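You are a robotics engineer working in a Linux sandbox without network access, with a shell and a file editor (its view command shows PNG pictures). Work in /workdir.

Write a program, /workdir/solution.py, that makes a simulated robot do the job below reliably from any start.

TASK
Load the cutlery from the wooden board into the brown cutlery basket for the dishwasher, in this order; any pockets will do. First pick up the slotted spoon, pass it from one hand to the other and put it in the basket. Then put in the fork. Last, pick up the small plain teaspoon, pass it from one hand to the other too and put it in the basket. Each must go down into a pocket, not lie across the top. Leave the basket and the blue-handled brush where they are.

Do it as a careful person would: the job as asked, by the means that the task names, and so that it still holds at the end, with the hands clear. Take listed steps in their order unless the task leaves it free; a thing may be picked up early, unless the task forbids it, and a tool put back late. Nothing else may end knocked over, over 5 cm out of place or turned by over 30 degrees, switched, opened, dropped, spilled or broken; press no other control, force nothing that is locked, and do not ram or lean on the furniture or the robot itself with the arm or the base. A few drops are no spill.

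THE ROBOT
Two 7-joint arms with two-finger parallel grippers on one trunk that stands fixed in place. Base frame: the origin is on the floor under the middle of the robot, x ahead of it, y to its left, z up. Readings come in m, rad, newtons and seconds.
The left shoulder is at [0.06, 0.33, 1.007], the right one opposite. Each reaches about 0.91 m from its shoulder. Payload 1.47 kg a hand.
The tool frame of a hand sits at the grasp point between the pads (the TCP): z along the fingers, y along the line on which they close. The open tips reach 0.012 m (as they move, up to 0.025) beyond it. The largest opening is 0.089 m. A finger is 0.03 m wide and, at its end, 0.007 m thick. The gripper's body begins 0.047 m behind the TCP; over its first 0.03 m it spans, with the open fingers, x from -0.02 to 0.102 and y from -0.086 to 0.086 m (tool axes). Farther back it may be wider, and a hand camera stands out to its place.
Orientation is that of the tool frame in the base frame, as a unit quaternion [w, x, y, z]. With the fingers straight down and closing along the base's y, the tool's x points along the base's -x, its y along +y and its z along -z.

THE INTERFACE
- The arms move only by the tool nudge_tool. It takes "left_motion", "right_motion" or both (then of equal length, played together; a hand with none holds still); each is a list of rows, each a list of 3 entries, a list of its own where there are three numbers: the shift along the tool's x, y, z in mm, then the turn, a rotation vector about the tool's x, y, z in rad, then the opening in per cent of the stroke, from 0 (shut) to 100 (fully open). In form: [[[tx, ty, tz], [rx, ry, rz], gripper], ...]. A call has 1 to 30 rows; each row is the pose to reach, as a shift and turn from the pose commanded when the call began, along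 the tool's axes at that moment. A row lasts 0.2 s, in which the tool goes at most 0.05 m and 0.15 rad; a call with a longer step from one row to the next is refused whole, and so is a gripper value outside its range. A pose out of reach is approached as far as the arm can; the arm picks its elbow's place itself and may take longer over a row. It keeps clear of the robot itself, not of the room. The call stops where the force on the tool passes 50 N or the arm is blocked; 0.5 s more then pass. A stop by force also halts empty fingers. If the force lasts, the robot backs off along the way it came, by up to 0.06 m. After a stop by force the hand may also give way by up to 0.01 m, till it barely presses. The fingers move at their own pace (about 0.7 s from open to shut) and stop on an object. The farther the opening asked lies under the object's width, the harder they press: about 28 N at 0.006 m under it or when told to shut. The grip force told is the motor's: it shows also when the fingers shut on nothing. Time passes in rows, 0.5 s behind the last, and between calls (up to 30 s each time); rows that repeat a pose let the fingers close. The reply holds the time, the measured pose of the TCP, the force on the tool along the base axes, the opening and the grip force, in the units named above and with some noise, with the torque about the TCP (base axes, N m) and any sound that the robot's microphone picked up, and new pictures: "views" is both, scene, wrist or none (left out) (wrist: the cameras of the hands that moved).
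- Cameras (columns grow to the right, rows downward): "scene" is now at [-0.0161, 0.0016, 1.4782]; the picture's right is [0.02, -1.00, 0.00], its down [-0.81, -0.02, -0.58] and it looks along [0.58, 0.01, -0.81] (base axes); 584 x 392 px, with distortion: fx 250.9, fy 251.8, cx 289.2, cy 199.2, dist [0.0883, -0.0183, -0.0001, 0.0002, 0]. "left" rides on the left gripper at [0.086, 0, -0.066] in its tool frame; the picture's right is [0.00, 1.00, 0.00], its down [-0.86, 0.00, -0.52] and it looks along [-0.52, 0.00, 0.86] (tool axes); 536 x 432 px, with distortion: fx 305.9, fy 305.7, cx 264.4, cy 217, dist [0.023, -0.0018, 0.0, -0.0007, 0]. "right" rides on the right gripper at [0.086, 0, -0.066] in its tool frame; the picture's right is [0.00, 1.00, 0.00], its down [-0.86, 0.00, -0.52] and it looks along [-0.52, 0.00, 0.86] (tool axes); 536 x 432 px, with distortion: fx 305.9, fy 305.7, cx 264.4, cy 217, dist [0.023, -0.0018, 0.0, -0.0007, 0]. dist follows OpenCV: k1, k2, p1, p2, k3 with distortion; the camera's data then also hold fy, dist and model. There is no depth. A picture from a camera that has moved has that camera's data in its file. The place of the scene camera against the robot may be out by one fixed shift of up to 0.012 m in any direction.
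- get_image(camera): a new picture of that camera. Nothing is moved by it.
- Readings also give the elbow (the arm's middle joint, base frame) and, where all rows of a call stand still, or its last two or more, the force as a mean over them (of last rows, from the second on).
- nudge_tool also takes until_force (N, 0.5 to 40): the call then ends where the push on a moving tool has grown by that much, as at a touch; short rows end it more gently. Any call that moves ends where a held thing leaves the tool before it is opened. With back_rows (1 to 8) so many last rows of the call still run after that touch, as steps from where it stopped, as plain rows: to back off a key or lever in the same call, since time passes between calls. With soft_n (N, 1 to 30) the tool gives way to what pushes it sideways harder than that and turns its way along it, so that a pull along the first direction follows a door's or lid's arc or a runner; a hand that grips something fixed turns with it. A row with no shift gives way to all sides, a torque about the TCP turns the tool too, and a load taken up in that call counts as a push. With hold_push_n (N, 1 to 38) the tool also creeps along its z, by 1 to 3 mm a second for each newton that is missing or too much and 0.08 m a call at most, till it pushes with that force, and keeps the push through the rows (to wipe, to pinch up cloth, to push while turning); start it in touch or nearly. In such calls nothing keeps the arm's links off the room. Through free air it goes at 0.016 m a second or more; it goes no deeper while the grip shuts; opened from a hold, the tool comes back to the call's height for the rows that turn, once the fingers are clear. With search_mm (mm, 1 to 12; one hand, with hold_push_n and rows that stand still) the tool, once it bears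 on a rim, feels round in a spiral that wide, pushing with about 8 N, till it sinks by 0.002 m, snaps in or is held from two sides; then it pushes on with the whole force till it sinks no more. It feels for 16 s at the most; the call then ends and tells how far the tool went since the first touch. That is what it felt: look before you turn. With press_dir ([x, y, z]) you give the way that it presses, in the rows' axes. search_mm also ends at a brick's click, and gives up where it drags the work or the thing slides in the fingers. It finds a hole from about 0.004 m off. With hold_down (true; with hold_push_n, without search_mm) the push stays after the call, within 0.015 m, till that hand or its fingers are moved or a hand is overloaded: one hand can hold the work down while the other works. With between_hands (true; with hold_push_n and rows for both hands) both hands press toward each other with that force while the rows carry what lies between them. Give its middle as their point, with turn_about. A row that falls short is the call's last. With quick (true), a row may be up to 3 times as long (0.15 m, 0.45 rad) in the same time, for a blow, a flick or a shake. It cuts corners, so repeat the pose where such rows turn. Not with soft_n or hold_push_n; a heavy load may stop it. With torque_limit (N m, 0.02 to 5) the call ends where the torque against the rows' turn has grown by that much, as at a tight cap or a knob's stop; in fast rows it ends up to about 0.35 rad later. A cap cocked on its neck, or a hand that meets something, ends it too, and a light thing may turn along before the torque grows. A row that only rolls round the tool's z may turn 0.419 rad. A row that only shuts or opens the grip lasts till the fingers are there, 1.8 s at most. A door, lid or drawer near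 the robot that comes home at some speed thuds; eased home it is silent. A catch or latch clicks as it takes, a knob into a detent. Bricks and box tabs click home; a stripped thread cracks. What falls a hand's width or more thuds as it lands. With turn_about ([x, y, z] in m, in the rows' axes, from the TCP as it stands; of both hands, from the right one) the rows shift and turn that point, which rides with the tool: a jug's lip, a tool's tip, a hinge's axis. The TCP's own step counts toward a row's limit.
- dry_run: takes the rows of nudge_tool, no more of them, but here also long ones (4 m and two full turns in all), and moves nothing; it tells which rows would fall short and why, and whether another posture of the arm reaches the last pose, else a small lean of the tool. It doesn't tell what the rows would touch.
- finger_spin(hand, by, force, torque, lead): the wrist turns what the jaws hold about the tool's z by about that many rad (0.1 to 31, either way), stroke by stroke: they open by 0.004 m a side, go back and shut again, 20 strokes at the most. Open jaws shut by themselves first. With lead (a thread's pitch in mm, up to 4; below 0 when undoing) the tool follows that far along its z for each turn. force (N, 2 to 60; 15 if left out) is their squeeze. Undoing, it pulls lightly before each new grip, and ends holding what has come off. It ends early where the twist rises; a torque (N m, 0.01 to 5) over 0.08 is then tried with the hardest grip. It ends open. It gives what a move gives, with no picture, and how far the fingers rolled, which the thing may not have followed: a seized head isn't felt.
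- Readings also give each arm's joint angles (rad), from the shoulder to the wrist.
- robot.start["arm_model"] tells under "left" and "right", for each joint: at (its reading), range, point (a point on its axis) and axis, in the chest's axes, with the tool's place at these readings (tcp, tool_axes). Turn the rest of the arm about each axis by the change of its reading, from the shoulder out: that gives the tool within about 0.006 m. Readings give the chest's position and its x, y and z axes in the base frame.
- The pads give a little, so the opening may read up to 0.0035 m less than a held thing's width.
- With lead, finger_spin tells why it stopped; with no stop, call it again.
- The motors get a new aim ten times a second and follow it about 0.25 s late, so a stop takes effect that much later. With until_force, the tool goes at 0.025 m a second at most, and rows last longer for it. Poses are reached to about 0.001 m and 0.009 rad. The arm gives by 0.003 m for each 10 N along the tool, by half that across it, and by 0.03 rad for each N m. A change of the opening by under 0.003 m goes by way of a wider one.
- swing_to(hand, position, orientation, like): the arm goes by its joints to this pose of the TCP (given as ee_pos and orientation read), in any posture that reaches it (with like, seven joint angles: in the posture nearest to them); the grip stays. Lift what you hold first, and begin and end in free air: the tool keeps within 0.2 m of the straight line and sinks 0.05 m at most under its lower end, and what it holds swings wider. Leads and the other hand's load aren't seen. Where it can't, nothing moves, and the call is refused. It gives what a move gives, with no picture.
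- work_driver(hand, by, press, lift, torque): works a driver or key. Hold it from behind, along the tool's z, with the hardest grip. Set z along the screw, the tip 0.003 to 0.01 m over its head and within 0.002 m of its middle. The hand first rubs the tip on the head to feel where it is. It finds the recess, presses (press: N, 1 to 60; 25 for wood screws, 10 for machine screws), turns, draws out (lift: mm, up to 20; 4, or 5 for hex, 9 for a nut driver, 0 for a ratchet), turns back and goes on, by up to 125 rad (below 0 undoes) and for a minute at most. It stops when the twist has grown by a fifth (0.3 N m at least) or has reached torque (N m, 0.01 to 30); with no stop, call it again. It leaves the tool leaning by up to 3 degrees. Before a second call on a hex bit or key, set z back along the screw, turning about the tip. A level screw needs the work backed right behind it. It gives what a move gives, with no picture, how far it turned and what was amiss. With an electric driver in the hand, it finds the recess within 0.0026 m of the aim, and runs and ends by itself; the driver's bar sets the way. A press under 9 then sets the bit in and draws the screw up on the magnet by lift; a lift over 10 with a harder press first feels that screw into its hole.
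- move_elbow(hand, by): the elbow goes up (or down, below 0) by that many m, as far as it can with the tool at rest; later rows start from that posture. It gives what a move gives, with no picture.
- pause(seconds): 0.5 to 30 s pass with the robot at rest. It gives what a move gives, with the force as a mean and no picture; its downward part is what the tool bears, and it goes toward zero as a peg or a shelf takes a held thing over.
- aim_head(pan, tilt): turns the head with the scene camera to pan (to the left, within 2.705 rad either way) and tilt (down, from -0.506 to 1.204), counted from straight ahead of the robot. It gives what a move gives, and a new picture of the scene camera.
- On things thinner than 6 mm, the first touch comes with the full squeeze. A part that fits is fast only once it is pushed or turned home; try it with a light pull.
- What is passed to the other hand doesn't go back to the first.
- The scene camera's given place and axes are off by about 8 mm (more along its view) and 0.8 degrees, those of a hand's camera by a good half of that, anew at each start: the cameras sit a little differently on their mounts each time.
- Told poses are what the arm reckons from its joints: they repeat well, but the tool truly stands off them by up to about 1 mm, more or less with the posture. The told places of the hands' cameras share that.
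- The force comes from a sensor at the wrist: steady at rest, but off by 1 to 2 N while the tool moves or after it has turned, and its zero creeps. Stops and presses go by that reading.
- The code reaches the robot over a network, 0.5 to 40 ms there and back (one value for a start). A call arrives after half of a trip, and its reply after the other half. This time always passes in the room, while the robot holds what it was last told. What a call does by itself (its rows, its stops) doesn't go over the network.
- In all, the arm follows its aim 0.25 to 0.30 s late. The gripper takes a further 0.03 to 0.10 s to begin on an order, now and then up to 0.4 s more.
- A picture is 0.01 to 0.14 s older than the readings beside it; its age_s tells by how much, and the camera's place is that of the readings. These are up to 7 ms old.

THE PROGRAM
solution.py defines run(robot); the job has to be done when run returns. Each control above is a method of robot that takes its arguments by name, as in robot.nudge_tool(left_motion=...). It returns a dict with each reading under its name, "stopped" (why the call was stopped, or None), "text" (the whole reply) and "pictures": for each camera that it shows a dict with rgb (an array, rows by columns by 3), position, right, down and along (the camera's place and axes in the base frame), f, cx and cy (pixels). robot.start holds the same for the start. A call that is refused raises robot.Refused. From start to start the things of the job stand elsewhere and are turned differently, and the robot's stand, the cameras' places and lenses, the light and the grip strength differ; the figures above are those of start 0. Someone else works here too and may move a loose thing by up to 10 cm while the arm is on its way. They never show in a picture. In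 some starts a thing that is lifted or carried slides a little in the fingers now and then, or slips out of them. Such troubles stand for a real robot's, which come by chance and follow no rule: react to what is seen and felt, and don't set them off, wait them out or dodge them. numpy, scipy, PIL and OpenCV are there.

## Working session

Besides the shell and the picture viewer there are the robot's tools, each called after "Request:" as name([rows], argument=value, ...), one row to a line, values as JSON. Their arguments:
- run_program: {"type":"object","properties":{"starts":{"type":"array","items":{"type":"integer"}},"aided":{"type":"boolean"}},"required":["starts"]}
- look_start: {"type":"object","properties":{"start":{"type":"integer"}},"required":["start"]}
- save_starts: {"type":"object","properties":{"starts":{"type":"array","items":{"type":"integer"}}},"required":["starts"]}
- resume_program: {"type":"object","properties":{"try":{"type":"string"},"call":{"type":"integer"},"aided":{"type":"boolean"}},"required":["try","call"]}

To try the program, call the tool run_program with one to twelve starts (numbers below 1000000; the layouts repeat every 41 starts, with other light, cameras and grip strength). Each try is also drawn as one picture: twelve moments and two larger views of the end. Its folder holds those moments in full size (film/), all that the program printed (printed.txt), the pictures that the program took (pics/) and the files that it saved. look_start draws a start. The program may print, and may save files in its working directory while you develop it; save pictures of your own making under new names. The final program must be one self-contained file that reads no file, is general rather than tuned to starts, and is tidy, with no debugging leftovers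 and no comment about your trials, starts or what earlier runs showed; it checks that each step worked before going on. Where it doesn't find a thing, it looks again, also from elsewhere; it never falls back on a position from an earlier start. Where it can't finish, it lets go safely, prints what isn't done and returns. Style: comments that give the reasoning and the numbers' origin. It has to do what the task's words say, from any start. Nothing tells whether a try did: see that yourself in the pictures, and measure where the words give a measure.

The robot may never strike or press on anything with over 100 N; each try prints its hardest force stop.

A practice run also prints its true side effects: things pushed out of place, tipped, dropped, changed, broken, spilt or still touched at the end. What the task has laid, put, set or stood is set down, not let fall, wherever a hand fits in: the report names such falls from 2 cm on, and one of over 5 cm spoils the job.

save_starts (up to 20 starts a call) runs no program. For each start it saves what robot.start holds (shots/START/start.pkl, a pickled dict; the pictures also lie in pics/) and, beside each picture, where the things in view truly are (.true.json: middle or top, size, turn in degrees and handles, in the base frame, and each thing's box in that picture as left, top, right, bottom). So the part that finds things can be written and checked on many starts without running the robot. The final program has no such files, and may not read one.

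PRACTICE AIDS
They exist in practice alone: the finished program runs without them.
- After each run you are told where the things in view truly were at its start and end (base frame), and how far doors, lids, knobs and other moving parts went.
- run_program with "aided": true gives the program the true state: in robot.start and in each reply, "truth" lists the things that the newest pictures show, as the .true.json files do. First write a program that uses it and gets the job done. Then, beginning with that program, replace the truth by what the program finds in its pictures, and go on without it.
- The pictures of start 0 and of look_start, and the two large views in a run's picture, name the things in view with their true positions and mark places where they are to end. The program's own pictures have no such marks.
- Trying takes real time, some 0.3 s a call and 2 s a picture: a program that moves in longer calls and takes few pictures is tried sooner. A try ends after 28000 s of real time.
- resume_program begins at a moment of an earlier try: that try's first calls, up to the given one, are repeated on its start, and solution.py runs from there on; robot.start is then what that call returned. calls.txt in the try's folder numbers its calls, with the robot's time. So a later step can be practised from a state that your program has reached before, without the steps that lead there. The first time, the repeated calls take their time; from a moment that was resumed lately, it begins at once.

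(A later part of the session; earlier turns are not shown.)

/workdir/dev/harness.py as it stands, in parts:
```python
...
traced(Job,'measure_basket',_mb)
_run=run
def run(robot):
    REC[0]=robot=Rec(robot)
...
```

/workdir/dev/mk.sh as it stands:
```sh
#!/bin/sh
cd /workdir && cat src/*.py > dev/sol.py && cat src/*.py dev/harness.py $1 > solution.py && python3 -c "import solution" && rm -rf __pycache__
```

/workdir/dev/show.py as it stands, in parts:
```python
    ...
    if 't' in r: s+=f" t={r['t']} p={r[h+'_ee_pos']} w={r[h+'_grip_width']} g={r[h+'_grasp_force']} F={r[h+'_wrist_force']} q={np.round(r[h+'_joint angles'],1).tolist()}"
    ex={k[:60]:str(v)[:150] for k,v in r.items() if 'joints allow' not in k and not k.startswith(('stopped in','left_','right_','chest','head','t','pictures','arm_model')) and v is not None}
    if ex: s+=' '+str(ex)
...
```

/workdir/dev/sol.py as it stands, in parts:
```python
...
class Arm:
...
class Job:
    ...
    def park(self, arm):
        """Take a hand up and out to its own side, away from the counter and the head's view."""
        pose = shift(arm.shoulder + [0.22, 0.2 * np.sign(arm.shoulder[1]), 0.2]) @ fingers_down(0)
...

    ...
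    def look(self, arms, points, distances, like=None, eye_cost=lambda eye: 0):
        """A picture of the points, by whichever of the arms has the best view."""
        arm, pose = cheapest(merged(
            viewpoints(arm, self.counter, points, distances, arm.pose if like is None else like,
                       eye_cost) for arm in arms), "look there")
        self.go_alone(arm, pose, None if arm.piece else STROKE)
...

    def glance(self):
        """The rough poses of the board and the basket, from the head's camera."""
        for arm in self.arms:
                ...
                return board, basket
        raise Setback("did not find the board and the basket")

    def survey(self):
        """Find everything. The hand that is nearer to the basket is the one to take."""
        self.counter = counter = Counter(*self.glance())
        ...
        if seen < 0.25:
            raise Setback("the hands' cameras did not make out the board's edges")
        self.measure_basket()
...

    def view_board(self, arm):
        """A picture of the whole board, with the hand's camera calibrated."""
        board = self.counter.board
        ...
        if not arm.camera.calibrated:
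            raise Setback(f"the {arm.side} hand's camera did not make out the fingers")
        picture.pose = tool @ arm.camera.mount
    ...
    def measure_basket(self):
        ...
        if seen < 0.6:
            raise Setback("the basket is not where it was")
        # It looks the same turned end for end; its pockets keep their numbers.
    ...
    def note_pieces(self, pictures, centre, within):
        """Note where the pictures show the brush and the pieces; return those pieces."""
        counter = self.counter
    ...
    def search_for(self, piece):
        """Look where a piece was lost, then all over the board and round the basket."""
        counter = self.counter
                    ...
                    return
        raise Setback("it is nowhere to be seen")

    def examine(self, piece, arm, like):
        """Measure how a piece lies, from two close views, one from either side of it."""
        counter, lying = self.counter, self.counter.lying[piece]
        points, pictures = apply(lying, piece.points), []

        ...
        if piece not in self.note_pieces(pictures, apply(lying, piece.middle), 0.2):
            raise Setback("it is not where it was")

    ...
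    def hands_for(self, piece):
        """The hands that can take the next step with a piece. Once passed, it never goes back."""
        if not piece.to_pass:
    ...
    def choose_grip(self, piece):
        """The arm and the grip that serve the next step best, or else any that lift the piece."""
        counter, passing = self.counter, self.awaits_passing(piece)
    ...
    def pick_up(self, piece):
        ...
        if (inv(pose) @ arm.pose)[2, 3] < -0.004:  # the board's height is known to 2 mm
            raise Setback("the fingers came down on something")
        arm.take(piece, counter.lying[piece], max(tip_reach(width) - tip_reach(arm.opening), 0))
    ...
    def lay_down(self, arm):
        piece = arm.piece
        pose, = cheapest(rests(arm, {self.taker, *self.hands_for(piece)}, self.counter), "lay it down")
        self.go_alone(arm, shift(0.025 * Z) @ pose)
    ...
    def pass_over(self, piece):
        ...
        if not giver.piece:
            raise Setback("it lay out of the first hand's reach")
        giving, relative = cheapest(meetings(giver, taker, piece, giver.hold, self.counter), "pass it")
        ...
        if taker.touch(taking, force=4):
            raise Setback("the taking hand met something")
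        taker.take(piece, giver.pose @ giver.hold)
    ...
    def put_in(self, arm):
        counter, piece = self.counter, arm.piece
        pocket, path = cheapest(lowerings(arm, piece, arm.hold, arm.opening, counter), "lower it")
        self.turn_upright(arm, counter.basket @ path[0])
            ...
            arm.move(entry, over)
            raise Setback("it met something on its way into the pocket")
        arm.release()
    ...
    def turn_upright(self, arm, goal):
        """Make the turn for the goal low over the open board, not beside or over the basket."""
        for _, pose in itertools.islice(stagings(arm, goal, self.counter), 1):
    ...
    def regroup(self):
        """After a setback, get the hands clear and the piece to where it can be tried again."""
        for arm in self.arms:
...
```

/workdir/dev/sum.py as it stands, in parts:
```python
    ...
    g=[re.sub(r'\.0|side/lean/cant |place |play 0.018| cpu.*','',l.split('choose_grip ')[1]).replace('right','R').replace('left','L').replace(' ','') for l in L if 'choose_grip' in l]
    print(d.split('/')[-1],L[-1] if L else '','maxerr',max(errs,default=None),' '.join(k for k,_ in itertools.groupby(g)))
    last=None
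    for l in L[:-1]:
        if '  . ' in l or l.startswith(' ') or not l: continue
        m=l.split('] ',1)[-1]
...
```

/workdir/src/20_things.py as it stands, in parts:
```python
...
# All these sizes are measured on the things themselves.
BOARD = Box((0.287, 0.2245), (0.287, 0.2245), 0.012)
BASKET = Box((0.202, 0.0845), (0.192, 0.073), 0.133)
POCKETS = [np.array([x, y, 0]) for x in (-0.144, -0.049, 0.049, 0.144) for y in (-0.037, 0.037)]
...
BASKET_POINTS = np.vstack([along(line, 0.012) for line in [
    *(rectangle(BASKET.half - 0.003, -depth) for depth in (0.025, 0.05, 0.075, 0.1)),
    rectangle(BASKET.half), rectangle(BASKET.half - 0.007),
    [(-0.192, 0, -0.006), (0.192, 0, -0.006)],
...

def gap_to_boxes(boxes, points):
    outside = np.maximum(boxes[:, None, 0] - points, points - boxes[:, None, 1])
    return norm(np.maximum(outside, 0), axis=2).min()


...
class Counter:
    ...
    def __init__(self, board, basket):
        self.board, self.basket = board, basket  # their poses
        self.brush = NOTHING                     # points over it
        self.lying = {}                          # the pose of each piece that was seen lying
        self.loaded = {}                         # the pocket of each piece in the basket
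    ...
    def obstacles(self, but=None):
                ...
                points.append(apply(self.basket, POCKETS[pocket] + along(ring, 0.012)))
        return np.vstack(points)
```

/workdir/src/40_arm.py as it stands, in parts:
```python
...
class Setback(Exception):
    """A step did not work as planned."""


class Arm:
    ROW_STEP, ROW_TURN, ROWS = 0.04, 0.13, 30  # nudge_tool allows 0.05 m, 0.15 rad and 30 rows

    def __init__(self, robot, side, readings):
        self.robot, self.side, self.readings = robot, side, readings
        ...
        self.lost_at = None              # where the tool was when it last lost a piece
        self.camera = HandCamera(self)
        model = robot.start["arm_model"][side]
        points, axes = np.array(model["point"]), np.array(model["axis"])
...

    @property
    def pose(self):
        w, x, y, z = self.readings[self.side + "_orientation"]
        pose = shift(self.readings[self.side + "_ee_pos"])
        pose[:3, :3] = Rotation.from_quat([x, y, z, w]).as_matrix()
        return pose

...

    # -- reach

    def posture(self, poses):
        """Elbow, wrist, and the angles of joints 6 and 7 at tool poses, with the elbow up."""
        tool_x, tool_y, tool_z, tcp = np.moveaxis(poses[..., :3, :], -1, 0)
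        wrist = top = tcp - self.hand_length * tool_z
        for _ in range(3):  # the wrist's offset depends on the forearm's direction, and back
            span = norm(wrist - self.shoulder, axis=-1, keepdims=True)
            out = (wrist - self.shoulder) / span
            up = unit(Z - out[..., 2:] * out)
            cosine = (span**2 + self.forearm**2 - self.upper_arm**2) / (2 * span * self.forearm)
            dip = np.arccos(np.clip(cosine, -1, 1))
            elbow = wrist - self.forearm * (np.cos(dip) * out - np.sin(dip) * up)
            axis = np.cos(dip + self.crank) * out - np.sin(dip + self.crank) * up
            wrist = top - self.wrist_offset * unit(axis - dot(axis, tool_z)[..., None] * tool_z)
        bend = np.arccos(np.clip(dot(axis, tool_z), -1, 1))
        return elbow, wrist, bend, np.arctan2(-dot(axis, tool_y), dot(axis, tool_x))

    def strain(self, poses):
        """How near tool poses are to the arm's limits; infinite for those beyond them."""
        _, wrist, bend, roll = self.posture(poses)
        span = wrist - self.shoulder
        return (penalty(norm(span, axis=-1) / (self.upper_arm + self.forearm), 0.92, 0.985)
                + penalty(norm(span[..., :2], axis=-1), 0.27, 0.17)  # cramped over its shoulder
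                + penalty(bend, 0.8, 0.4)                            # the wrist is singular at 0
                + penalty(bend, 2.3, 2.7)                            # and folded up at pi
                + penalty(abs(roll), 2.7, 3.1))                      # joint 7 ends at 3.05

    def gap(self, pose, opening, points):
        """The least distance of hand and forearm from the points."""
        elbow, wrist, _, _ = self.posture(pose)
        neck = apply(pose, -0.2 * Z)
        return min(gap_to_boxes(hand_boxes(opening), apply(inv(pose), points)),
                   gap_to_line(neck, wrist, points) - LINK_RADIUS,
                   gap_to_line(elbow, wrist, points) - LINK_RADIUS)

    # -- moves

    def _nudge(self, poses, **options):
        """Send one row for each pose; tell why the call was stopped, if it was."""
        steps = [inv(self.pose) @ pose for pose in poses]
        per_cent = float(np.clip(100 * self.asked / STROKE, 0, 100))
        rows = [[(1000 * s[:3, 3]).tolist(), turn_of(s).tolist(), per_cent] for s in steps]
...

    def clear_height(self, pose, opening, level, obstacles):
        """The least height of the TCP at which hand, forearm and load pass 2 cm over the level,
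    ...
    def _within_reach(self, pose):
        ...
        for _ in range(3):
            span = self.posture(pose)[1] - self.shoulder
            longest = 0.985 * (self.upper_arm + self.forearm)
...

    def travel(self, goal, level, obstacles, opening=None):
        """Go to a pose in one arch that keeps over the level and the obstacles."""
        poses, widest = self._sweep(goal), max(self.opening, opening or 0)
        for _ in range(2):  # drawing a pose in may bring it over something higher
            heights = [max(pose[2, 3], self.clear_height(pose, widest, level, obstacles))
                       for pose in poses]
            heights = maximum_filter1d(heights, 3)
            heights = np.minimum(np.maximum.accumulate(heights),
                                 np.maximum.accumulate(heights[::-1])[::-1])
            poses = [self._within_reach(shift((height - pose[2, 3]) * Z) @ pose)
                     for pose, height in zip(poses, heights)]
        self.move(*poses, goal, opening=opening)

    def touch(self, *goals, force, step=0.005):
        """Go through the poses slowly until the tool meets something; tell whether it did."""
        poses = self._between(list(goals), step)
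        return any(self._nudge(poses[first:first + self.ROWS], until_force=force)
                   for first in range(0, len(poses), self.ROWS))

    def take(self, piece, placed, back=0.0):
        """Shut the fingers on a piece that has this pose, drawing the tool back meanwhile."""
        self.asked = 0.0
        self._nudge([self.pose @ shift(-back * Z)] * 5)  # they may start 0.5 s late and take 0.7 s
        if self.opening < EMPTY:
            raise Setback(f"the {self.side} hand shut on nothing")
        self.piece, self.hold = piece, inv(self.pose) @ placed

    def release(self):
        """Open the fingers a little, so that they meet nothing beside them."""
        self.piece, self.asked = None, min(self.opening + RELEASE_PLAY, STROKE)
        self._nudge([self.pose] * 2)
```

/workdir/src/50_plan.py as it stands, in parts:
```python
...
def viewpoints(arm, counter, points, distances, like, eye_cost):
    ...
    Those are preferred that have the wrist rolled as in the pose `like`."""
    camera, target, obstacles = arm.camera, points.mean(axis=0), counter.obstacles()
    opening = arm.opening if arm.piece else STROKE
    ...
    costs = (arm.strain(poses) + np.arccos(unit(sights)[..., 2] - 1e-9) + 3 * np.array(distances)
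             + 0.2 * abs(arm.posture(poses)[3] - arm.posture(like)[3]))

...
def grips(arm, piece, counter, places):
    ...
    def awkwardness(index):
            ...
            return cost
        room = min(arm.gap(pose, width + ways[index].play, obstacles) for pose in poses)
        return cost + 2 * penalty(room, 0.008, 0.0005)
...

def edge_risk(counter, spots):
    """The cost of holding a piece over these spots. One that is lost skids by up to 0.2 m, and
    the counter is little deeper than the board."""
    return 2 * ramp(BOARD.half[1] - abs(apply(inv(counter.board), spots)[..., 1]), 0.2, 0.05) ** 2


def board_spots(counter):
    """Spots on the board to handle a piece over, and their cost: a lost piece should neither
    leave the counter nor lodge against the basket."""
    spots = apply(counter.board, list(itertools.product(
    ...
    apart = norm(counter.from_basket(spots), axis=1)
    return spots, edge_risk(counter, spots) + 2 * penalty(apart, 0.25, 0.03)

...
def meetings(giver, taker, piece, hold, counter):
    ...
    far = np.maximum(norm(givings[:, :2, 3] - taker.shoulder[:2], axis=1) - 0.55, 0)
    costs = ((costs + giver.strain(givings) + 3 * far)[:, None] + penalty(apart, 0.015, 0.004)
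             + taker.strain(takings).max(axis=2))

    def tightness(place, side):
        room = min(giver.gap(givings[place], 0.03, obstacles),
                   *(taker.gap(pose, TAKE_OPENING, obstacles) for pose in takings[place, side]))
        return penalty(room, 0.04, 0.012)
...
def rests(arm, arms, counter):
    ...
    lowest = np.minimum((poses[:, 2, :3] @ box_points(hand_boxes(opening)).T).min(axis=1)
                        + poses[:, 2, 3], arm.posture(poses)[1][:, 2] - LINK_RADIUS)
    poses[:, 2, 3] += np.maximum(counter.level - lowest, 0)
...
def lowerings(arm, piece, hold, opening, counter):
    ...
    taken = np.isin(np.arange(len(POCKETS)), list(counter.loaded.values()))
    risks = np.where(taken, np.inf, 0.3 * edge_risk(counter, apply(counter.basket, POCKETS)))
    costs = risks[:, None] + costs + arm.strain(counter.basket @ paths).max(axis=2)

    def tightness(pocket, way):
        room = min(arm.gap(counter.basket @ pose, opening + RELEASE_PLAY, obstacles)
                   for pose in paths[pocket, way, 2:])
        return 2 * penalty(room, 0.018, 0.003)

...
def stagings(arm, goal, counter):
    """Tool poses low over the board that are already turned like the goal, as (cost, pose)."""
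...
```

View /workdir/tmp/m.png

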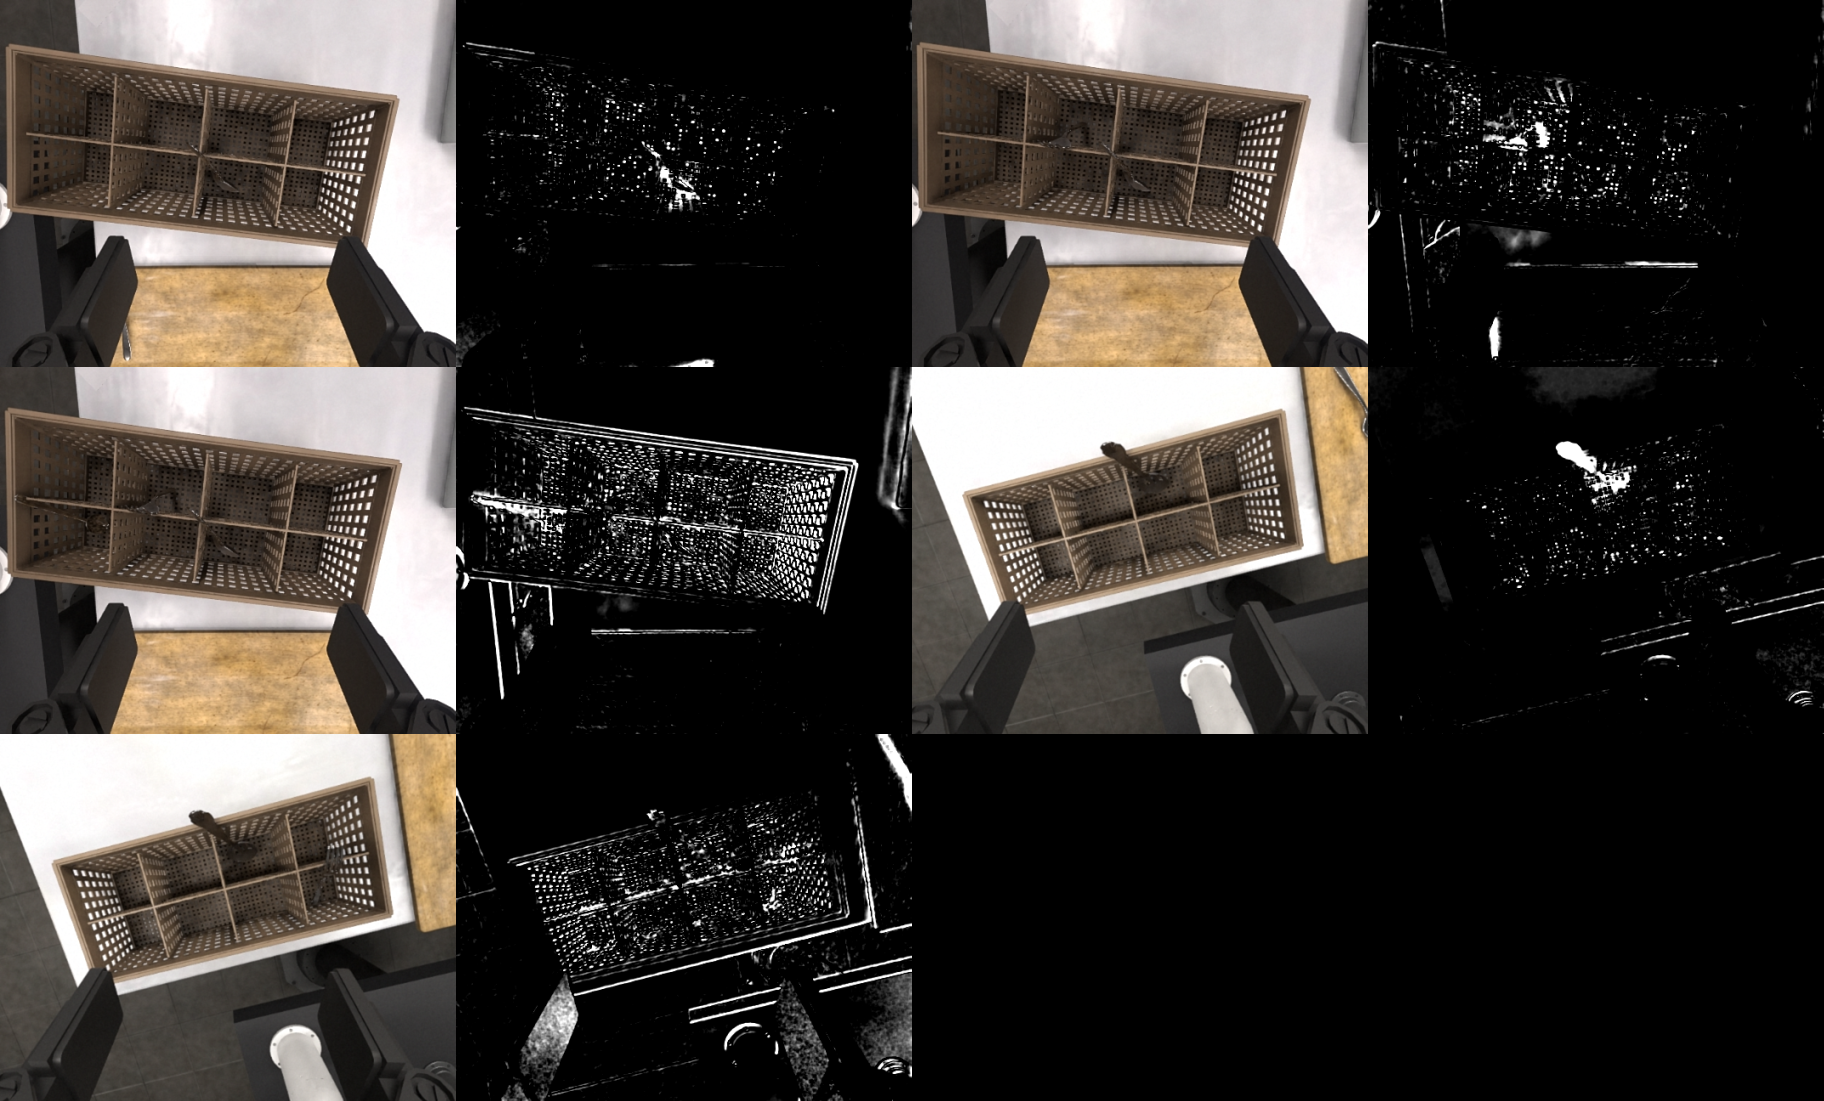

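```bash
cd /workdir && python3 - <<'E'
import re
def sub(f,a,b,n=1):
    s=open(f).read(); assert s.count(a)>=1,(f,a); 
    if n==1: assert s.count(a)==1,(f,a,s.count(a))
    open(f,'w').write(s.replace(a,b))
f='src/40_arm.py'
sub(f,'''    """A step did not work as planned."""

''','''    """A step did not work as planned."""


class Postponed(Setback):
    """A move was not begun, so what a hand holds sits in it as before."""

''')
sub(f,'''        self.camera = HandCamera(self)
''','''        self.barred = []                 # goals that it has failed to reach
        self.camera = HandCamera(self)
''')
sub(f,'''    @property
    def load(self):''','''    @property
    def joints(self):
        return self.readings[self.side + "_joint angles"]

    @property
    def load(self):''')
sub(f,'''    # -- reach
''','''    def check_hold(self):
        if self.piece and self.opening < EMPTY:
            self.piece, self.lost_at = None, self.pose[:3, 3]
            raise Setback(f"it slipped out of the {self.side} hand")

    # -- reach
''')
s=open(f).read()
a=s.index('    def posture(self'); b=s.index('    def clear_height')
s=s[:a]+'''    def posture(self, poses):
        """Elbow, wrist, and the angles of joints 5 to 7 at tool poses, with the elbow up."""
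        tool_x, tool_y, tool_z, tcp = np.moveaxis(poses[..., :3, :], -1, 0)
        wrist = top = tcp - self.hand_length * tool_z
        for _ in range(3):  # the wrist's offset depends on the forearm's direction, and back
            span = norm(wrist - self.shoulder, axis=-1, keepdims=True)
            out = (wrist - self.shoulder) / span
            up = unit(Z - out[..., 2:] * out)
            cosine = (span**2 + self.forearm**2 - self.upper_arm**2) / (2 * span * self.forearm)
            dip = np.arccos(np.clip(cosine, -1, 1))
            axis = np.cos(dip + self.crank) * out - np.sin(dip + self.crank) * up
            wrist = top - self.wrist_offset * unit(axis - dot(axis, tool_z)[..., None] * tool_z)
        elbow = wrist - self.forearm * (np.cos(dip) * out - np.sin(dip) * up)
        level = np.cross(up, out)
        twist = np.arctan2(dot(level, tool_z), dot(np.cross(level, axis), tool_z))
        bend = np.arccos(np.clip(dot(axis, tool_z), -1, 1))
        roll = np.arctan2(-dot(axis, tool_y), dot(axis, tool_x))
        return Posture(elbow, wrist, twist, bend, roll)

    def strain(self, poses):
        """How near tool poses are to the arm's limits; infinite for those beyond them."""
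        _, wrist, twist, bend, roll = self.posture(poses)
        span = wrist - self.shoulder
        failures = sum((norm(poses[..., :3, 3] - goal[:3, 3], axis=-1) < 0.08)
                       & (norm(poses - goal, axis=(-2, -1)) < 0.6) for goal in self.barred)
        return (penalty(norm(span, axis=-1) / (self.upper_arm + self.forearm), 0.92, 0.985)
                + penalty(norm(span[..., :2], axis=-1), 0.27, 0.17)  # cramped over its shoulder
                + penalty(abs(twist), 1.7, 2.5)                      # joint 5 ends at 3.05
                + penalty(bend, 0.8, 0.4)                            # the wrist is singular at 0
                + penalty(bend, 2.3, 2.7)                            # and folded up at pi
                + penalty(abs(roll), 2.4, 3.0)                       # joint 7 ends at 3.05
                + 2 * failures)                                      # within 8 cm and 25 degrees

    def gap(self, poses, opening, points):
        """The least distance of hand and forearm from the points, over all these tool poses."""
        poses = np.reshape(poses, (-1, 4, 4))
        gaps = [gap_to_boxes(hand_boxes(opening), apply(inv(pose), points)) for pose in poses]
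        if min(gaps) > 0:
            for pose, elbow, wrist in zip(poses, *self.posture(poses)[:2]):
                gaps += [gap_to_line(end, wrist, points) - LINK_RADIUS
                         for end in (elbow, apply(pose, -0.2 * Z))]
        return min(gaps)

    # -- moves

    def _motion(self, poses):
        """The poses as the rows that nudge_tool and dry_run take."""
        per_cent = float(np.clip(100 * self.asked / STROKE, 0, 100))
        return {self.side + "_motion": [[(1000 * step[:3, 3]).tolist(), turn_of(step).tolist(),
                                         per_cent] for step in inv(self.pose) @ np.array(poses)]}

    def _nudge(self, poses, **options):
        """Send one row for each pose; tell why the call was stopped, if it was."""
        self.readings.update(self.robot.nudge_tool(**self._motion(poses), **options))
        self.check_hold()
        return self.readings["stopped"]

    def _rows_apart(self, start, goal, step=ROW_STEP):
        way = inv(start) @ goal
        return max(norm(way[:3, 3]) / step, norm(turn_of(way)) / self.ROW_TURN)

    def _follow(self, goals, step, **options):
        """Go through the poses on straight lines, and check the arrival unless it was stopped."""
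        poses = []
        for start, goal in zip((self.pose, *goals), goals):
            way, count = inv(start) @ goal, int(self._rows_apart(start, goal, step)) + 1
            poses += [start @ shift(way[:3, 3] * part) @ turn(turn_of(way) * part)
                      for part in np.arange(1, count + 1) / count]
        for first in range(0, len(poses), self.ROWS):
            rows = poses[first:first + self.ROWS]
            stopped = self._nudge(rows, **options)
            if stopped:
                return stopped
            miss = inv(self.pose) @ rows[-1]
            if norm(miss[:3, 3]) > 0.008 or norm(turn_of(miss)) > 0.018:  # what a row can make up
                self.barred.append(goals[-1])
                raise Setback(f"the {self.side} hand fell short of its goal")
        return None

    def move(self, *goals):
        stopped = self._follow(goals, self.ROW_STEP)
        if stopped:
            self.barred.append(goals[-1])
            raise Setback(stopped)

    def touch(self, *goals, force, step=0.005):
        """Go through the poses slowly until the tool meets something; tell whether it did."""
        return bool(self._follow(goals, step, until_force=force))

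    def _sweep(self, goal):
        """Poses on the straight way to the goal. Each of the wrist's joints turns evenly from its
        first angle to its last, so that it meets neither its end nor the singular posture."""
        start = self.pose
        first, last = (np.array(self.posture(pose)[2:]) for pose in (start, goal))
        joint_7 = self.roll_sense * self.joints[6]
        first[2] = joint_7 + wrap(first[2] - joint_7)

        def wrist_turn(part):
            twist, bend, roll = first + part * (last - first)
            return turn(Z * twist) @ turn(-Y * bend) @ turn(Z * roll)

        forearm = start @ inv(wrist_turn(0))
        way = inv(forearm) @ goal @ inv(wrist_turn(1))

        def poses(count):
            return [forearm @ shift(way[:3, 3] * part) @ turn(turn_of(way) * part)
                    @ wrist_turn(part) for part in np.linspace(0, 1, count + 1)]

        rough = poses(4)
        return poses(int(4.4 * max(map(self._rows_apart, rough, rough[1:]))) + 1)

'''+s[b:]
a=s.index('    def travel(self')
s=s[:a]+'''    def travel(self, goal, level, obstacles, opening=None):
        """Go to a pose in one arch that keeps over the level and the obstacles."""
        poses, widest = self._sweep(goal), max(self.opening, opening or 0)
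        for _ in range(2):  # drawing a pose in may bring it over something higher
            heights = [max(pose[2, 3], self.clear_height(pose, widest, level, obstacles))
                       for pose in poses]
            heights = maximum_filter1d(heights, 3)
            heights = np.minimum(np.maximum.accumulate(heights),
                                 np.maximum.accumulate(heights[::-1])[::-1])
            poses = [self._within_reach(shift((height - pose[2, 3]) * Z) @ pose)
                     for pose, height in zip(poses, heights)]
        trial = poses[::len(poses) // (self.ROWS - 1) + 1] + [goal]
        if "fall short" in self.robot.dry_run(**self._motion(trial))["text"]:
            self.barred.append(goal)
            raise Postponed(f"the {self.side} arm cannot go the way that was planned")
        self.asked = opening or self.asked
        self.move(*poses, goal)
        self._raise_elbow()

    def _raise_elbow(self):
        """The elbow wanders as the hand travels, but all plans count on its being up."""
        off = self.posture(self.pose).elbow - self.readings[self.side + "_elbow"]
        if off[2] > 0.015:  # it has swung aside by about 20 degrees
            self.readings.update(self.robot.move_elbow(hand=self.side, by=float(off[2])))
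            self.check_hold()

    def unwind(self):
        """Joints 1 and 3 stand nearly in line and creep against each other toward their ends.
        A swing on the spot, which needs free air, sets them back."""
        if abs(self.joints[2]) > 0.9:
            with suppress(self.robot.Refused):
                self.readings.update(self.robot.swing_to(
                    hand=self.side, position=self.readings[self.side + "_ee_pos"],
                    orientation=self.readings[self.side + "_orientation"],
                    like=[0, 0, 0, 1.5, 0, 1.5, 0]))

    def take(self, piece, placed, width, back=0.0):
        """Shut the fingers on a piece that has this pose, drawing the tool back meanwhile."""
        self.asked = 0.0
        self._nudge([self.pose @ shift(-back * Z)] * 5)  # they may start 0.5 s late and take 0.7 s
        if self.opening < EMPTY:
            raise Setback(f"the {self.side} hand shut on nothing")
        if abs(self.opening - width) > 0.005:  # the pads give by up to 3.5 mm
            self.release()
            raise Setback(f"the {self.side} hand did not get the part that it went for")
        self.piece, self.hold = piece, inv(self.pose) @ placed

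    def release(self):
        """Open the fingers a little, so that they meet nothing beside them."""
        self.piece, self.asked = None, min(self.opening + RELEASE_PLAY, STROKE)
        self._nudge([self.pose] * 2)


'''
s=s.replace("        elbow, wrist, _, _ = self.posture(pose)\n","        elbow, wrist = self.posture(pose)[:2]\n").replace("self.posture(pose)[1] - self.shoulder","self.posture(pose).wrist - self.shoulder")
s=s.replace("class Arm:\n",'Posture = namedtuple("Posture", "elbow wrist twist bend roll")\n\n\nclass Arm:\n')
open(f,'w').write(s)

f='src/50_plan.py'
sub(f,"arm.posture(poses)[3] - arm.posture(like)[3]","arm.posture(poses).roll - arm.posture(like).roll")
sub(f,"room = min(arm.gap(pose, width + ways[index].play, obstacles) for pose in poses)","room = arm.gap(poses, width + ways[index].play, obstacles)")
sub(f,"*(taker.gap(pose, TAKE_OPENING, obstacles) for pose in takings[place, side]))","taker.gap(takings[place, side], TAKE_OPENING, obstacles))")
sub(f,"arm.posture(poses)[1][:, 2]","arm.posture(poses).wrist[:, 2]")
sub(f,'''        room = min(arm.gap(counter.basket @ pose, opening + RELEASE_PLAY, obstacles)
                   for pose in paths[pocket, way, 2:])
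''','''        room = arm.gap(counter.basket @ paths[pocket, way, 2:], opening + RELEASE_PLAY, obstacles)
''')
sub(f,'''    costs = ((costs + giver.strain(givings) + 3 * far)[:, None] + penalty(apart, 0.015, 0.004)
             + taker.strain(takings).max(axis=2))
''','''    # Each wrist keeps to its own side, or the arms would cross.
    abreast = ((taker.posture(takings[:, :, 0]).wrist - giver.posture(givings).wrist[:, None])
               @ unit(taker.shoulder - giver.shoulder))
    costs = ((costs + giver.strain(givings) + 3 * far)[:, None] + penalty(apart, 0.015, 0.004)
             + taker.strain(takings).max(axis=2) + penalty(abreast, 0.36, 0.2))
''')
sub(f,'''    risks = np.where(taken, np.inf, 0.3 * edge_risk(counter, apply(counter.basket, POCKETS)))
''','''    # One end of the basket may jut out over the counter's edge, where a touch would tip it.
    jutting = 3 * ramp(from_edge(counter, apply(counter.basket, POCKETS)), 0.15, -0.05) ** 2
    risks = np.where(taken, np.inf, jutting)
''')
sub(f,'''def edge_risk(counter, spots):
    """The cost of holding a piece over these spots. One that is lost skids by up to 0.2 m, and
    the counter is little deeper than the board."""
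    return 2 * ramp(BOARD.half[1] - abs(apply(inv(counter.board), spots)[..., 1]), 0.2, 0.05) ** 2
''','''def from_edge(counter, spots):
    """How far the spots lie within the board's long edges; the counter is little deeper."""
    return BOARD.half[1] - abs(apply(inv(counter.board), spots)[..., 1])
''')
sub(f,'''    """Spots on the board to handle a piece over, and their cost: a lost piece should neither
    leave the counter nor lodge against the basket."""''','''    """Spots on the board to handle a piece over, and their cost. A lost piece skids by up to
    0.2 m, and should neither leave the counter nor lodge against the basket."""''')
sub(f,"    return spots, edge_risk(counter, spots) + 2 * penalty(apart, 0.25, 0.03)",
"    edge = ramp(from_edge(counter, spots), 0.2, 0.05) ** 2\n    return spots, 2 * edge + 2 * penalty(apart, 0.25, 0.03)")

f='src/20_things.py'
sub(f,'''def gap_to_boxes(boxes, points):
    outside = np.maximum(boxes[:, None, 0] - points, points - boxes[:, None, 1])
    return norm(np.maximum(outside, 0), axis=2).min()
''','''def gap_to_boxes(boxes, points, ample=0.05):
    low, high = boxes[:, 0].min(axis=0) - ample, boxes[:, 1].max(axis=0) + ample
    points = points[((points > low) & (points < high)).all(axis=1)]
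    outside = np.maximum(boxes[:, None, 0] - points, points - boxes[:, None, 1])
    return norm(np.maximum(outside, 0), axis=2).min(initial=ample)
''')
sub(f,"BOARD = Box((0.287, 0.2245), (0.287, 0.2245), 0.012)","BOARD = Box((0.2857, 0.2232), (0.2857, 0.2232), 0.012)")
sub(f,"BASKET = Box((0.202, 0.0845), (0.192, 0.073), 0.133)","BASKET = Box((0.2035, 0.086), (0.193, 0.074), 0.133)")
sub(f,"rectangle(BASKET.half - 0.003, -depth)","rectangle(BASKET.half - 0.004, -depth)")
sub(f,"rectangle(BASKET.half), rectangle(BASKET.half - 0.007),","rectangle(BASKET.half - 0.001), rectangle(BASKET.half - 0.008),")
E
cat > dev/ed.py <<'E'
def sub(f,a,b):
    f='/workdir/'+f; s=open(f).read(); assert s.count(a)==1,(f,a,s.count(a)); open(f,'w').write(s.replace(a,b))
def between(f,a,b,new):
    f='/workdir/'+f; s=open(f).read(); i=s.index(a); j=s.index(b,i) if b else len(s); open(f,'w').write(s[:i]+new+s[j:])
E
sh dev/mk.sh; cd dev; cat > b3.py <<'E'
from j1 import *
import glob
for run in sorted(r.split('/')[-1] for a in sys.argv[1:] for r in glob.glob(f'../runs/{a}_*')):
    s=int(run.split('start')[1])%41
    L,N,A=load(run); _,T=start(s)
    K=shift([*T['cutlery basket']['centre'][:2],1.001])@turn(Z*(T['cutlery basket']['yaw']+90)*DEG)
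    for n in [n for n in N if n[0]=='basket'][:1]:
        d,pose,hid,cast=n[2]; p=Picture(d,pose,cast); p.hidden=hid; line=run
        for dz,un in ((0,0),(-0.004,0),(-0.004,0.005)):
            P,seen=find_box(BASKET,p,p.basket(),K[:3,3]+[0.02,0.01,dz],0.4,un)
            line+=f" | {np.round((P-K)[:3,3]*1000,1)} {wrap(2*(yaw_of(P[:,0])-yaw_of(K[:,0])))/2/DEG:.1f} {seen:.2f}"
        print(line)
    # model joints
    for h in ('left','right'):
        E=[]
        for n,kw,r in L:
            if len(kw.get(h+'_motion',[]))>5 and 't' in r:
                po=A[h].posture(toolpose(r,h)); q=r[h+'_joint angles']
                if norm(po.elbow-r[h+'_elbow'])<0.04 and abs(q[4])>0.5: E.append((po.twist/q[4]))
        if s in(9,10): print(h,np.round(E,2))
E
python3 b3.py 009
```

```text
009_start0 | [-2.7 -0.9  0. ] -0.2 0.86 | [-0.6  1.  -4. ] -0.0 0.74 | [-2.7 -0.9 -0.1] -0.2 0.86
009_start1 | [-3.   1.1  0. ] 0.6 0.79 | [-5.5 -0.1 -4. ] 1.4 0.73 | [-2.9  1.2  0.1] 0.5 0.78
009_start10 | [-3.1  0.2  0. ] 0.4 0.65 | [-2.2 -1.8 -4. ] 0.4 0.82 | [-2.  -1.6 -4.4] 0.4 0.84
left [-0.98 -0.98 -1.01 -1.07 -1.1  -0.92 -1.05 -1.04]
right [0.96 1.   1.02 1.   1.01]
009_start2 | [4.9 6.8 0. ] 0.9 0.66 | [ 6.9  8.6 -4. ] 0.9 0.62 | [1.7 4.3 4.9] 0.6 0.82
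009_start4 | [-0.9  1.2  0. ] -0.0 0.90 | [ 0.1  1.1 -4. ] -0.3 0.78 | [-0.6  1.4 -1.7] -0.0 0.89
009_start5 | [-1.5  1.4  0. ] 0.9 0.95 | [-3.   1.4 -4. ] 1.4 0.80 | [-1.5  1.5 -0.1] 0.9 0.95
009_start6 | [-4.4  0.3  0. ] 0.4 0.99 | [-3.1  0.5 -4. ] 0.3 0.92 | [-3.3  0.5 -2.1] 0.3 0.94
009_start7 | [-1.2 -0.6  0. ] 1.1 0.88 | [ 1.3  1.  -4. ] 1.4 0.73 | [-1.3 -0.6  0.5] 1.1 0.90
009_start9 | [-4.3 -0.4  0. ] -1.2 0.80 | [-8.8 -0.5 -4. ] -0.4 0.70 | [-4.3 -0.3 -0.2] -1.2 0.80
left [-1.17]
right [1.03 0.97 1.   1.   1.12]
```

```bash
cd /workdir && cat > src/60_job.py <<'E'
# ------------------------------------------------------------------------------------------
# The job.
# ------------------------------------------------------------------------------------------

class Job:
    USUAL_LEVEL = 0.9  # of kitchen counters: only the first guess, the board's size tells the rest

    def __init__(self, robot):
        self.robot = robot
        readings = dict(robot.start)
        self.arms = [Arm(robot, side, readings) for side in ("left", "right")]
        self.taker, self.giver = self.arms
        self.counter = None
        self.head_error = np.eye(4)  # takes what the head's camera sees to where the hands' see it
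        self.passed = set()          # the pieces that the taker has had from the giver
        self.upset = False           # whether a setback has left the hands in doubt

    # -- getting about

    def go(self, arm, pose, opening=None):
        arm.travel(pose, self.counter.level, self.counter.skyline(), opening)

    def park(self, arm):
        """Take a hand up and out to its own side, away from the counter and the head's view."""
        pose = shift(arm.shoulder + [0.22, 0.2 * np.sign(arm.shoulder[1]), 0.2]) @ fingers_down(0)
        if norm(arm.pose - pose) < 0.03:
            return
        if self.counter:
            self.go(arm, pose)
        else:  # nothing has been seen yet, so it keeps over the height of a basket
            arm.travel(pose, self.USUAL_LEVEL + BASKET.height, NOTHING)
        arm.unwind()

    def go_alone(self, arm, pose, opening=None):
        for other in self.arms:
            if other is not arm or (abs(arm.joints[2]) > 2.2 and not arm.piece):
                self.park(other)
        self.go(arm, pose, opening)

    # -- looking

    def look(self, arms, points, distances, like=None, eye_cost=lambda eye: 0):
        """A picture of the points, by whichever of the arms has the best view."""
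        arm, pose = cheapest(merged(
            viewpoints(arm, self.counter, points, distances, arm.pose if like is None else like,
                       eye_cost) for arm in arms), "look there")
        self.go_alone(arm, pose, None if arm.piece else STROKE)
        return arm.camera.picture()

    def head_picture(self, reply):
        data = reply["pictures"]["scene"]
        return Picture(data, self.head_error @ told_pose(data), colour_cast(data["rgb"], 1.0))

    def glance(self):
        """The rough poses of the board and the basket, from the head's camera."""
        for arm in self.arms:
            self.park(arm)
        for pan, tilt in ((0, 0.85), (0.5, 0.85), (-0.5, 0.85), (0, 0.6), (0.9, 0.7), (-0.9, 0.7)):
            picture = self.head_picture(self.robot.aim_head(pan=pan, tilt=tilt))
            ahead = np.array([0.6, 0, self.USUAL_LEVEL])  # 0.9 m around this is all within reach
            board, board_seen = find_box(BOARD, picture, picture.wood(), ahead, 0.9, 0.04)
            ahead[2] = board[2, 3] - BOARD.height + BASKET.height
            basket, basket_seen = find_box(BASKET, picture, picture.basket(), ahead, 0.9, 0.01)
            if min(board_seen, basket_seen) > 0.55:
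                return board, basket
        raise Setback("did not find the board and the basket")

    def survey(self):
        """Find everything. The hand that is nearer to the basket is the one to take."""
        board, basket = self.glance()
        self.counter = counter = Counter(board, basket)
        self.taker, self.giver = sorted(self.arms,
                                        key=lambda arm: arm.shoulder @ (board - basket)[:3, 3])
        pictures = [self.view_board(arm) for arm in (self.giver, self.taker)]
        counter.board, seen = fit(BOARD.outline, board, [(p, p.wood()) for p in pictures],
                                  (0.03, 0.03, 0.03, 0, 0, 0.1), reach=30)
        if seen < 0.25:
            raise Setback("the hands' cameras did not make out the board's edges")
        self.measure_basket()
        self.head_error = counter.basket @ inv(basket) @ self.head_error
        self.note_pieces(pictures[:1], counter.board[:3, 3], 0.35)

    def view_board(self, arm):
        """A picture of the whole board, with the hand's camera calibrated."""
        board = self.counter.board
        picture = self.look([arm], apply(board, along(rectangle(BOARD.half), 0.04)), (0.43, 0.5))
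        tool = arm.pose
        # A finger that stood against the dark floor shows in a closer look at the board.
        for part in (0.5, 0.25, 0.7):
            if not arm.camera.calibrated:
                spots = apply(board, np.outer([part, -part], BOARD.half[0] * X))
                nearer = min(spots, key=lambda spot: norm(spot - arm.shoulder))
                self.look([arm], nearer[None], (0.2, 0.26))
        if not arm.camera.calibrated:
            raise Setback(f"the {arm.side} hand's camera did not make out the fingers")
        picture.pose = tool @ arm.camera.mount
        return picture

    def measure_basket(self):
        """Find the basket anew, from above, and return the picture."""
        counter = self.counter
        rim = apply(counter.basket, along(rectangle(BASKET.half + 0.04), 0.03))
        centre = np.r_[counter.basket[:2, 3], counter.level - BOARD.height + BASKET.height]
        for distances in ((0.3, 0.35, 0.4), (0.45, 0.5), (0.26,)):
            picture = self.look([self.holder() or self.taker], rim, distances)
            basket, seen = find_box(BASKET, picture, picture.basket(), centre, 0.4, 0.005)
            if seen > 0.5:
                # It looks the same turned end for end; its pockets keep their numbers.
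                counter.basket = basket @ turn(Z * np.pi * (basket[:, 0] @ counter.basket[:, 0] < 0))
                counter.basket[2, 3] = centre[2]
                return picture
        raise Setback("the basket is not where it was")

    def check_basket(self):
        """Make sure with the head's camera, which needs no move, that nobody has moved it."""
        known, picture = self.counter.basket, self.head_picture(self.robot.get_image(camera="scene"))
        evidence = picture.basket()
        basket, seen = find_box(BASKET, picture, evidence, known[:3, 3], 0.4, 0)
        if (norm((basket - known)[:3, 3]) > 0.012
                and seen > agreement(BASKET.outline, known, picture, evidence) + 0.05):
            self.measure_basket()
            if norm((self.counter.basket - known)[:3, 3]) > 0.01:
                raise Postponed("the basket has been moved")

    def note_pieces(self, pictures, centre, within):
        """Note where the pictures show the brush and the pieces; return those pieces."""
        counter = self.counter
        grid, down = plan_grid(counter.board[:3, 3] + BRUSH_HEIGHT * Z, 0.4, 0.006), BRUSH_HEIGHT / 2
        for picture in pictures:
            blue = sample(picture.blue(), picture.project(grid - down * Z))
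            counter.blue = np.where(np.isnan(blue), counter.blue, blue)
        counter.brush = grid[counter.blue > 0.5]
        centre = np.r_[centre[:2], counter.ground(centre) + 0.008]  # a flat piece's mean height
        found = find_pieces([piece for piece in PIECES if piece not in counter.loaded],
                            [(picture, picture.steel(counter)) for picture in pictures],
                            centre, within)
        counter.lying.update(found)
        return found

    def examine(self, piece, arms, like=None):
        """Measure how a piece lies, from two close views, one from either side of it.

        Returns how far that is from what was known of it."""
        counter, lying = self.counter, self.counter.lying[piece]
        points, pictures = apply(lying, piece.points), []

        def bearing(eye):
            return np.arctan2(np.cross(lying[:3, 0], eye - lying[:3, 3])[2], eye[2] - lying[2, 3])

        def eye_cost(eye):
            parallax = np.array([abs(bearing(eye) - bearing(p.pose[:3, 3])) for p in pictures])
            return 3 * behind_basket(counter, points, eye) + 2 * penalty(parallax, 0.4, 0).sum()

        for _ in range(2):
            pictures.append(self.look(arms, points, (0.22, 0.28, 0.35), like, eye_cost))
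        del counter.lying[piece]
        if piece not in self.note_pieces(pictures, apply(lying, piece.middle), 0.2):
            raise Setback("it is not where it was")
        return norm(apply(counter.lying[piece], piece.points) - points, axis=1).max()

    def search_for(self, piece):
        """Look where a piece was lost, then all over the board and round the basket."""
        counter = self.counter
        lost = [arm.lost_at for arm in self.arms if arm.lost_at is not None]
        for spot in (*lost, *apply(counter.board, np.outer([0, 0.2, -0.2], X)),
                     *apply(counter.basket, along(rectangle(BASKET.half + 0.06), 0.25)[:-1])):
            spot = np.r_[spot[:2], counter.level]
            area = plan_grid(spot, 0.16, 0.06).reshape(-1, 3)
            with suppress(Setback):
                picture = self.look(self.arms, area, (0.36, 0.43),
                                    eye_cost=lambda eye: 3 * behind_basket(counter, area, eye))
                if piece in self.note_pieces([picture], spot, 0.35):
                    self.examine(piece, self.arms)  # a shadow or a glint fools one view, not three
                    return
        if not any(norm(counter.from_basket(spot)) < 0.05 for spot in lost):
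            raise Setback("it is nowhere to be seen")
        # Steel mirrors the basket's brown, so a piece can hardly be seen inside it.
        print(f"{piece.name}: it fell over the basket and lies nowhere else, so it should be in")
        counter.loaded[piece] = int(cdist(apply(counter.basket, POCKETS), lost).min(axis=1).argmin())

    # -- picking up and laying down

    def holder(self):
        return next((arm for arm in (self.taker, self.giver) if arm.piece), None)

    def awaits_passing(self, piece):
        return piece.to_pass and piece not in self.passed

    def hands_for(self, piece):
        """The hands that can take the next step with a piece. Once passed, it never goes back."""
        if not piece.to_pass:
            return self.arms
        return [self.giver] if self.awaits_passing(piece) else [self.taker]

    def choose_grip(self, piece):
        """The arm and the grip that serve the next step best, or else any that lift the piece."""
        counter, passing = self.counter, self.awaits_passing(piece)
        places = piece.necks if passing else piece.ends
        weighed, kinds = [], set()
        for cost, arm, grip in merged(grips(arm, piece, counter, places)
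                                      for arm in self.hands_for(piece)):
            kind = (arm, grip.place, grip.side, grip.lean)  # the rest matters little afterward
            if kind not in kinds and len(kinds) < 30:
                kinds.add(kind)
                pose, width, _ = pinch(piece, counter, grip)
                hold = inv(pose) @ counter.lying[piece]
                onward = (meetings(arm, self.taker, piece, hold, counter) if passing
                          else lowerings(arm, piece, hold, width, counter))
                weighed += [(cost + entry[0], arm, grip) for entry in itertools.islice(onward, 1)]
            if len(weighed) == 8:
                break
        if weighed:
            return min(weighed, key=lambda entry: entry[0])[1:]
        return cheapest(merged(grips(arm, piece, counter, piece.necks + piece.ends) for arm in
                               ([self.taker] if piece in self.passed else self.arms)), "grip it")

    def pick_up(self, piece):
        counter = self.counter
        arm, grip = self.choose_grip(piece)
        for _ in range(3):
            surprise = self.examine(piece, [arm], pinch(piece, counter, grip)[0])
            arm, grip = self.choose_grip(piece)
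            if surprise < 0.02:
                break
        pose, width, _ = pinch(piece, counter, grip)
        self.go_alone(arm, pose @ shift(-HOVER * Z), width + grip.play)
        self.last_look(arm, piece)
        arm.touch(pose @ shift(-0.012 * Z), force=3) or arm.touch(pose @ shift(0.01 * Z), force=3, step=0.003)
        if (inv(pose) @ arm.pose)[2, 3] < -0.008:  # the board's height is known to 4 mm
            raise Setback("the fingers came down on something")
        arm.take(piece, counter.lying[piece], width,
                 max(tip_reach(width) - tip_reach(arm.opening), 0))
        del counter.lying[piece]
        self.taker.lost_at = self.giver.lost_at = None
        # The basket's walls lean outward: what lies against them is drawn away as it rises.
        away = min(counter.from_basket(apply(arm.pose, arm.load)), key=norm)
        aside = unit(counter.from_basket(arm.pose[:3, 3])) * max(0.04 - norm(away), 0)
        arm.move(shift(0.03 * Z + aside) @ arm.pose)

    def last_look(self, arm, piece):
        return arm.camera.picture()

    def lay_down(self, arm):
        piece = arm.piece
        pose, = cheapest(rests(arm, {self.taker, *self.hands_for(piece)}, self.counter),
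                         "lay it down")
        self.go_alone(arm, shift(piece.length / 2 * Z) @ pose)  # it may hang down from the fingers
        arm.touch(shift(-0.012 * Z) @ pose, force=3)
        self.counter.lying[piece] = pose @ arm.hold
        self.let_go(arm)

    def let_go(self, arm):
        arm.release()
        with suppress(Setback):  # at the end of its reach the hand may not get all the way
            arm.move(arm.pose @ shift(-TAKE_RUN_UP * Z))

    # -- passing

    def pass_over(self, piece):
        giver, taker = self.giver, self.taker
        if not giver.piece:
            raise Setback("it lay out of the first hand's reach")
        giving, relative = cheapest(meetings(giver, taker, piece, giver.hold, self.counter),
                                    "pass it")
        self.go_alone(giver, giving)
        taking = giver.pose @ relative
        self.go(taker, taking @ shift(-TAKE_RUN_UP * Z), TAKE_OPENING)
        giver.check_hold()
        if taker.touch(taking, force=4):
            raise Setback("the taking hand met something")
        giver.check_hold()
        taker.take(piece, giver.pose @ giver.hold, Piece.THICKNESS)
        giver.release()
        self.passed.add(piece)
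        giver.move(giver.pose @ shift(-0.05 * Z))
        taker.check_hold()

    # -- putting in

    def put_in(self, arm):
        counter, piece = self.counter, arm.piece
        pocket, path = cheapest(lowerings(arm, piece, arm.hold, arm.opening, counter), "lower it")
        over, entry, deep, deepest = counter.basket @ path
        self.turn_upright(arm, over)
        self.go_alone(arm, over)
        self.check_basket()
        if norm(arm.pose - over) > 0.03:
            self.go(arm, over)
        if not arm.touch(entry, deep, force=2):
            arm.touch(deepest, shift(-0.012 * Z) @ deepest, force=2, step=0.003)
        if arm.pose[2, 3] > deepest[2, 3] + 0.03:  # it may have slid out of the fingers by 2 cm
            arm.barred.append(over)
            arm.move(entry, over)
            raise Setback("it met something on its way into the pocket")
        arm.release()
        counter.loaded[piece] = pocket
        with suppress(Setback):
            arm.move(shift(0.03 * Z) @ arm.pose @ shift(-0.05 * Z))

    def turn_upright(self, arm, goal):
        """Make the turn for the goal low over the open board, not beside or over the basket."""
        for _, pose in itertools.islice(stagings(arm, goal, self.counter), 1):
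            self.go_alone(arm, pose)

    # -- the whole

    def load(self, piece):
        """Take the steps that are still to be taken with a piece."""
        counter = self.counter
        if not (self.holder() or piece in counter.lying or piece in counter.loaded):
            self.search_for(piece)
        if piece in counter.lying:
            self.pick_up(piece)
        if self.holder() and self.awaits_passing(piece):
            self.pass_over(piece)
        if self.holder():
            self.put_in(self.holder())
        self.measure_basket()

    def regroup(self):
        """After a setback, get the hands clear and the piece to where it can be tried again."""
        for arm in self.arms:
            with suppress(Setback):
                arm.check_hold()
            if not arm.piece and arm.pose[2, 3] < self.counter.level + 0.2:
                self.let_go(arm)
        if self.holder():
            self.lay_down(self.holder())

    def persist(self, name, step, attempts):
        """Try a step until it works; tell whether it did."""
        for _ in range(attempts):
            try:
                if self.upset and self.counter:
                    self.regroup()
                self.upset = False
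                step()
                return True
            except (Setback, self.robot.Refused) as setback:
                print(f"{name}: {setback}")
                self.upset |= not isinstance(setback, Postponed)
        return False

    def withdraw(self):
        if self.holder():
            self.lay_down(self.holder())
        for arm in self.arms:
            self.park(arm)


def run(robot):
    job, left_over = Job(robot), list(PIECES)
    if job.persist("looking round", job.survey, 4):
        while left_over and job.persist(left_over[0].name, lambda: job.load(left_over[0]), 12):
            print(f"{left_over.pop(0).name}: in the basket")
    job.persist("withdrawing", job.withdraw, 4)
    if left_over:
        print("Not done: loading the", ", the ".join(piece.name for piece in left_over))
E
cd dev && python3 - <<'E'
from ed import *
f='src/20_things.py'
sub(f,'''        self.brush = NOTHING                     # points over it
''','''        self.blue, self.brush = 0.0, NOTHING     # a plan of where it is blue, and points over that
''')
sub(f,'''        return np.vstack(points)

''','''        return np.vstack(points)

    def skyline(self):
        """The obstacles to fast moves. For these, any pocket may have a piece standing in it."""
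        top = max((piece.length - POCKET_DEPTH for piece in self.loaded), default=0)
        lid = BASKET_POINTS[BASKET_POINTS[:, 2] > -0.01][::2] + top * Z
        return np.vstack([self.obstacles(), apply(self.basket, lid)])

''')
f='src/50_plan.py'
sub(f,"points.mean(axis=0), counter.obstacles()","points.mean(axis=0), counter.skyline()")
sub(f,'''    obstacles = counter.obstacles()
    spots, costs = board_spots(counter)''','''    obstacles = counter.skyline()
    spots, costs = board_spots(counter)''')
f='dev/harness.py'
sub(f,"_run=run\n",'''def _ll(r,j,a,p):
    import copy
    REC[0].notes.append(('hover',len(REC[0].log)-1,(r.data,r.pose,r.hidden,r._cast),j.counter.board.copy(),j.counter.basket.copy(),p.name,j.counter.lying[p].copy(),copy.deepcopy(REC[0].T))); return ''
traced(Job,'last_look',_ll)
def _hp(r,j,rep):
    if j.counter: REC[0].notes.append(('head',len(REC[0].log)-1,(r.data,r.pose,r.hidden,r._cast),j.counter.basket.copy()))
    return ''
traced(Job,'head_picture',_hp)
_run=run
''')
sub('dev/sum.py',"if '  . ' in l or","if '  . ' in l or l.endswith(': in the basket') or")
sub('dev/sum.py',"L[-1] if L else '','maxerr'","L[-1] if L else '','in',sum(l.endswith(': in the basket') for l in L),'maxerr'")
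E
cd .. && sh dev/mk.sh
```

```text
(no output)
```

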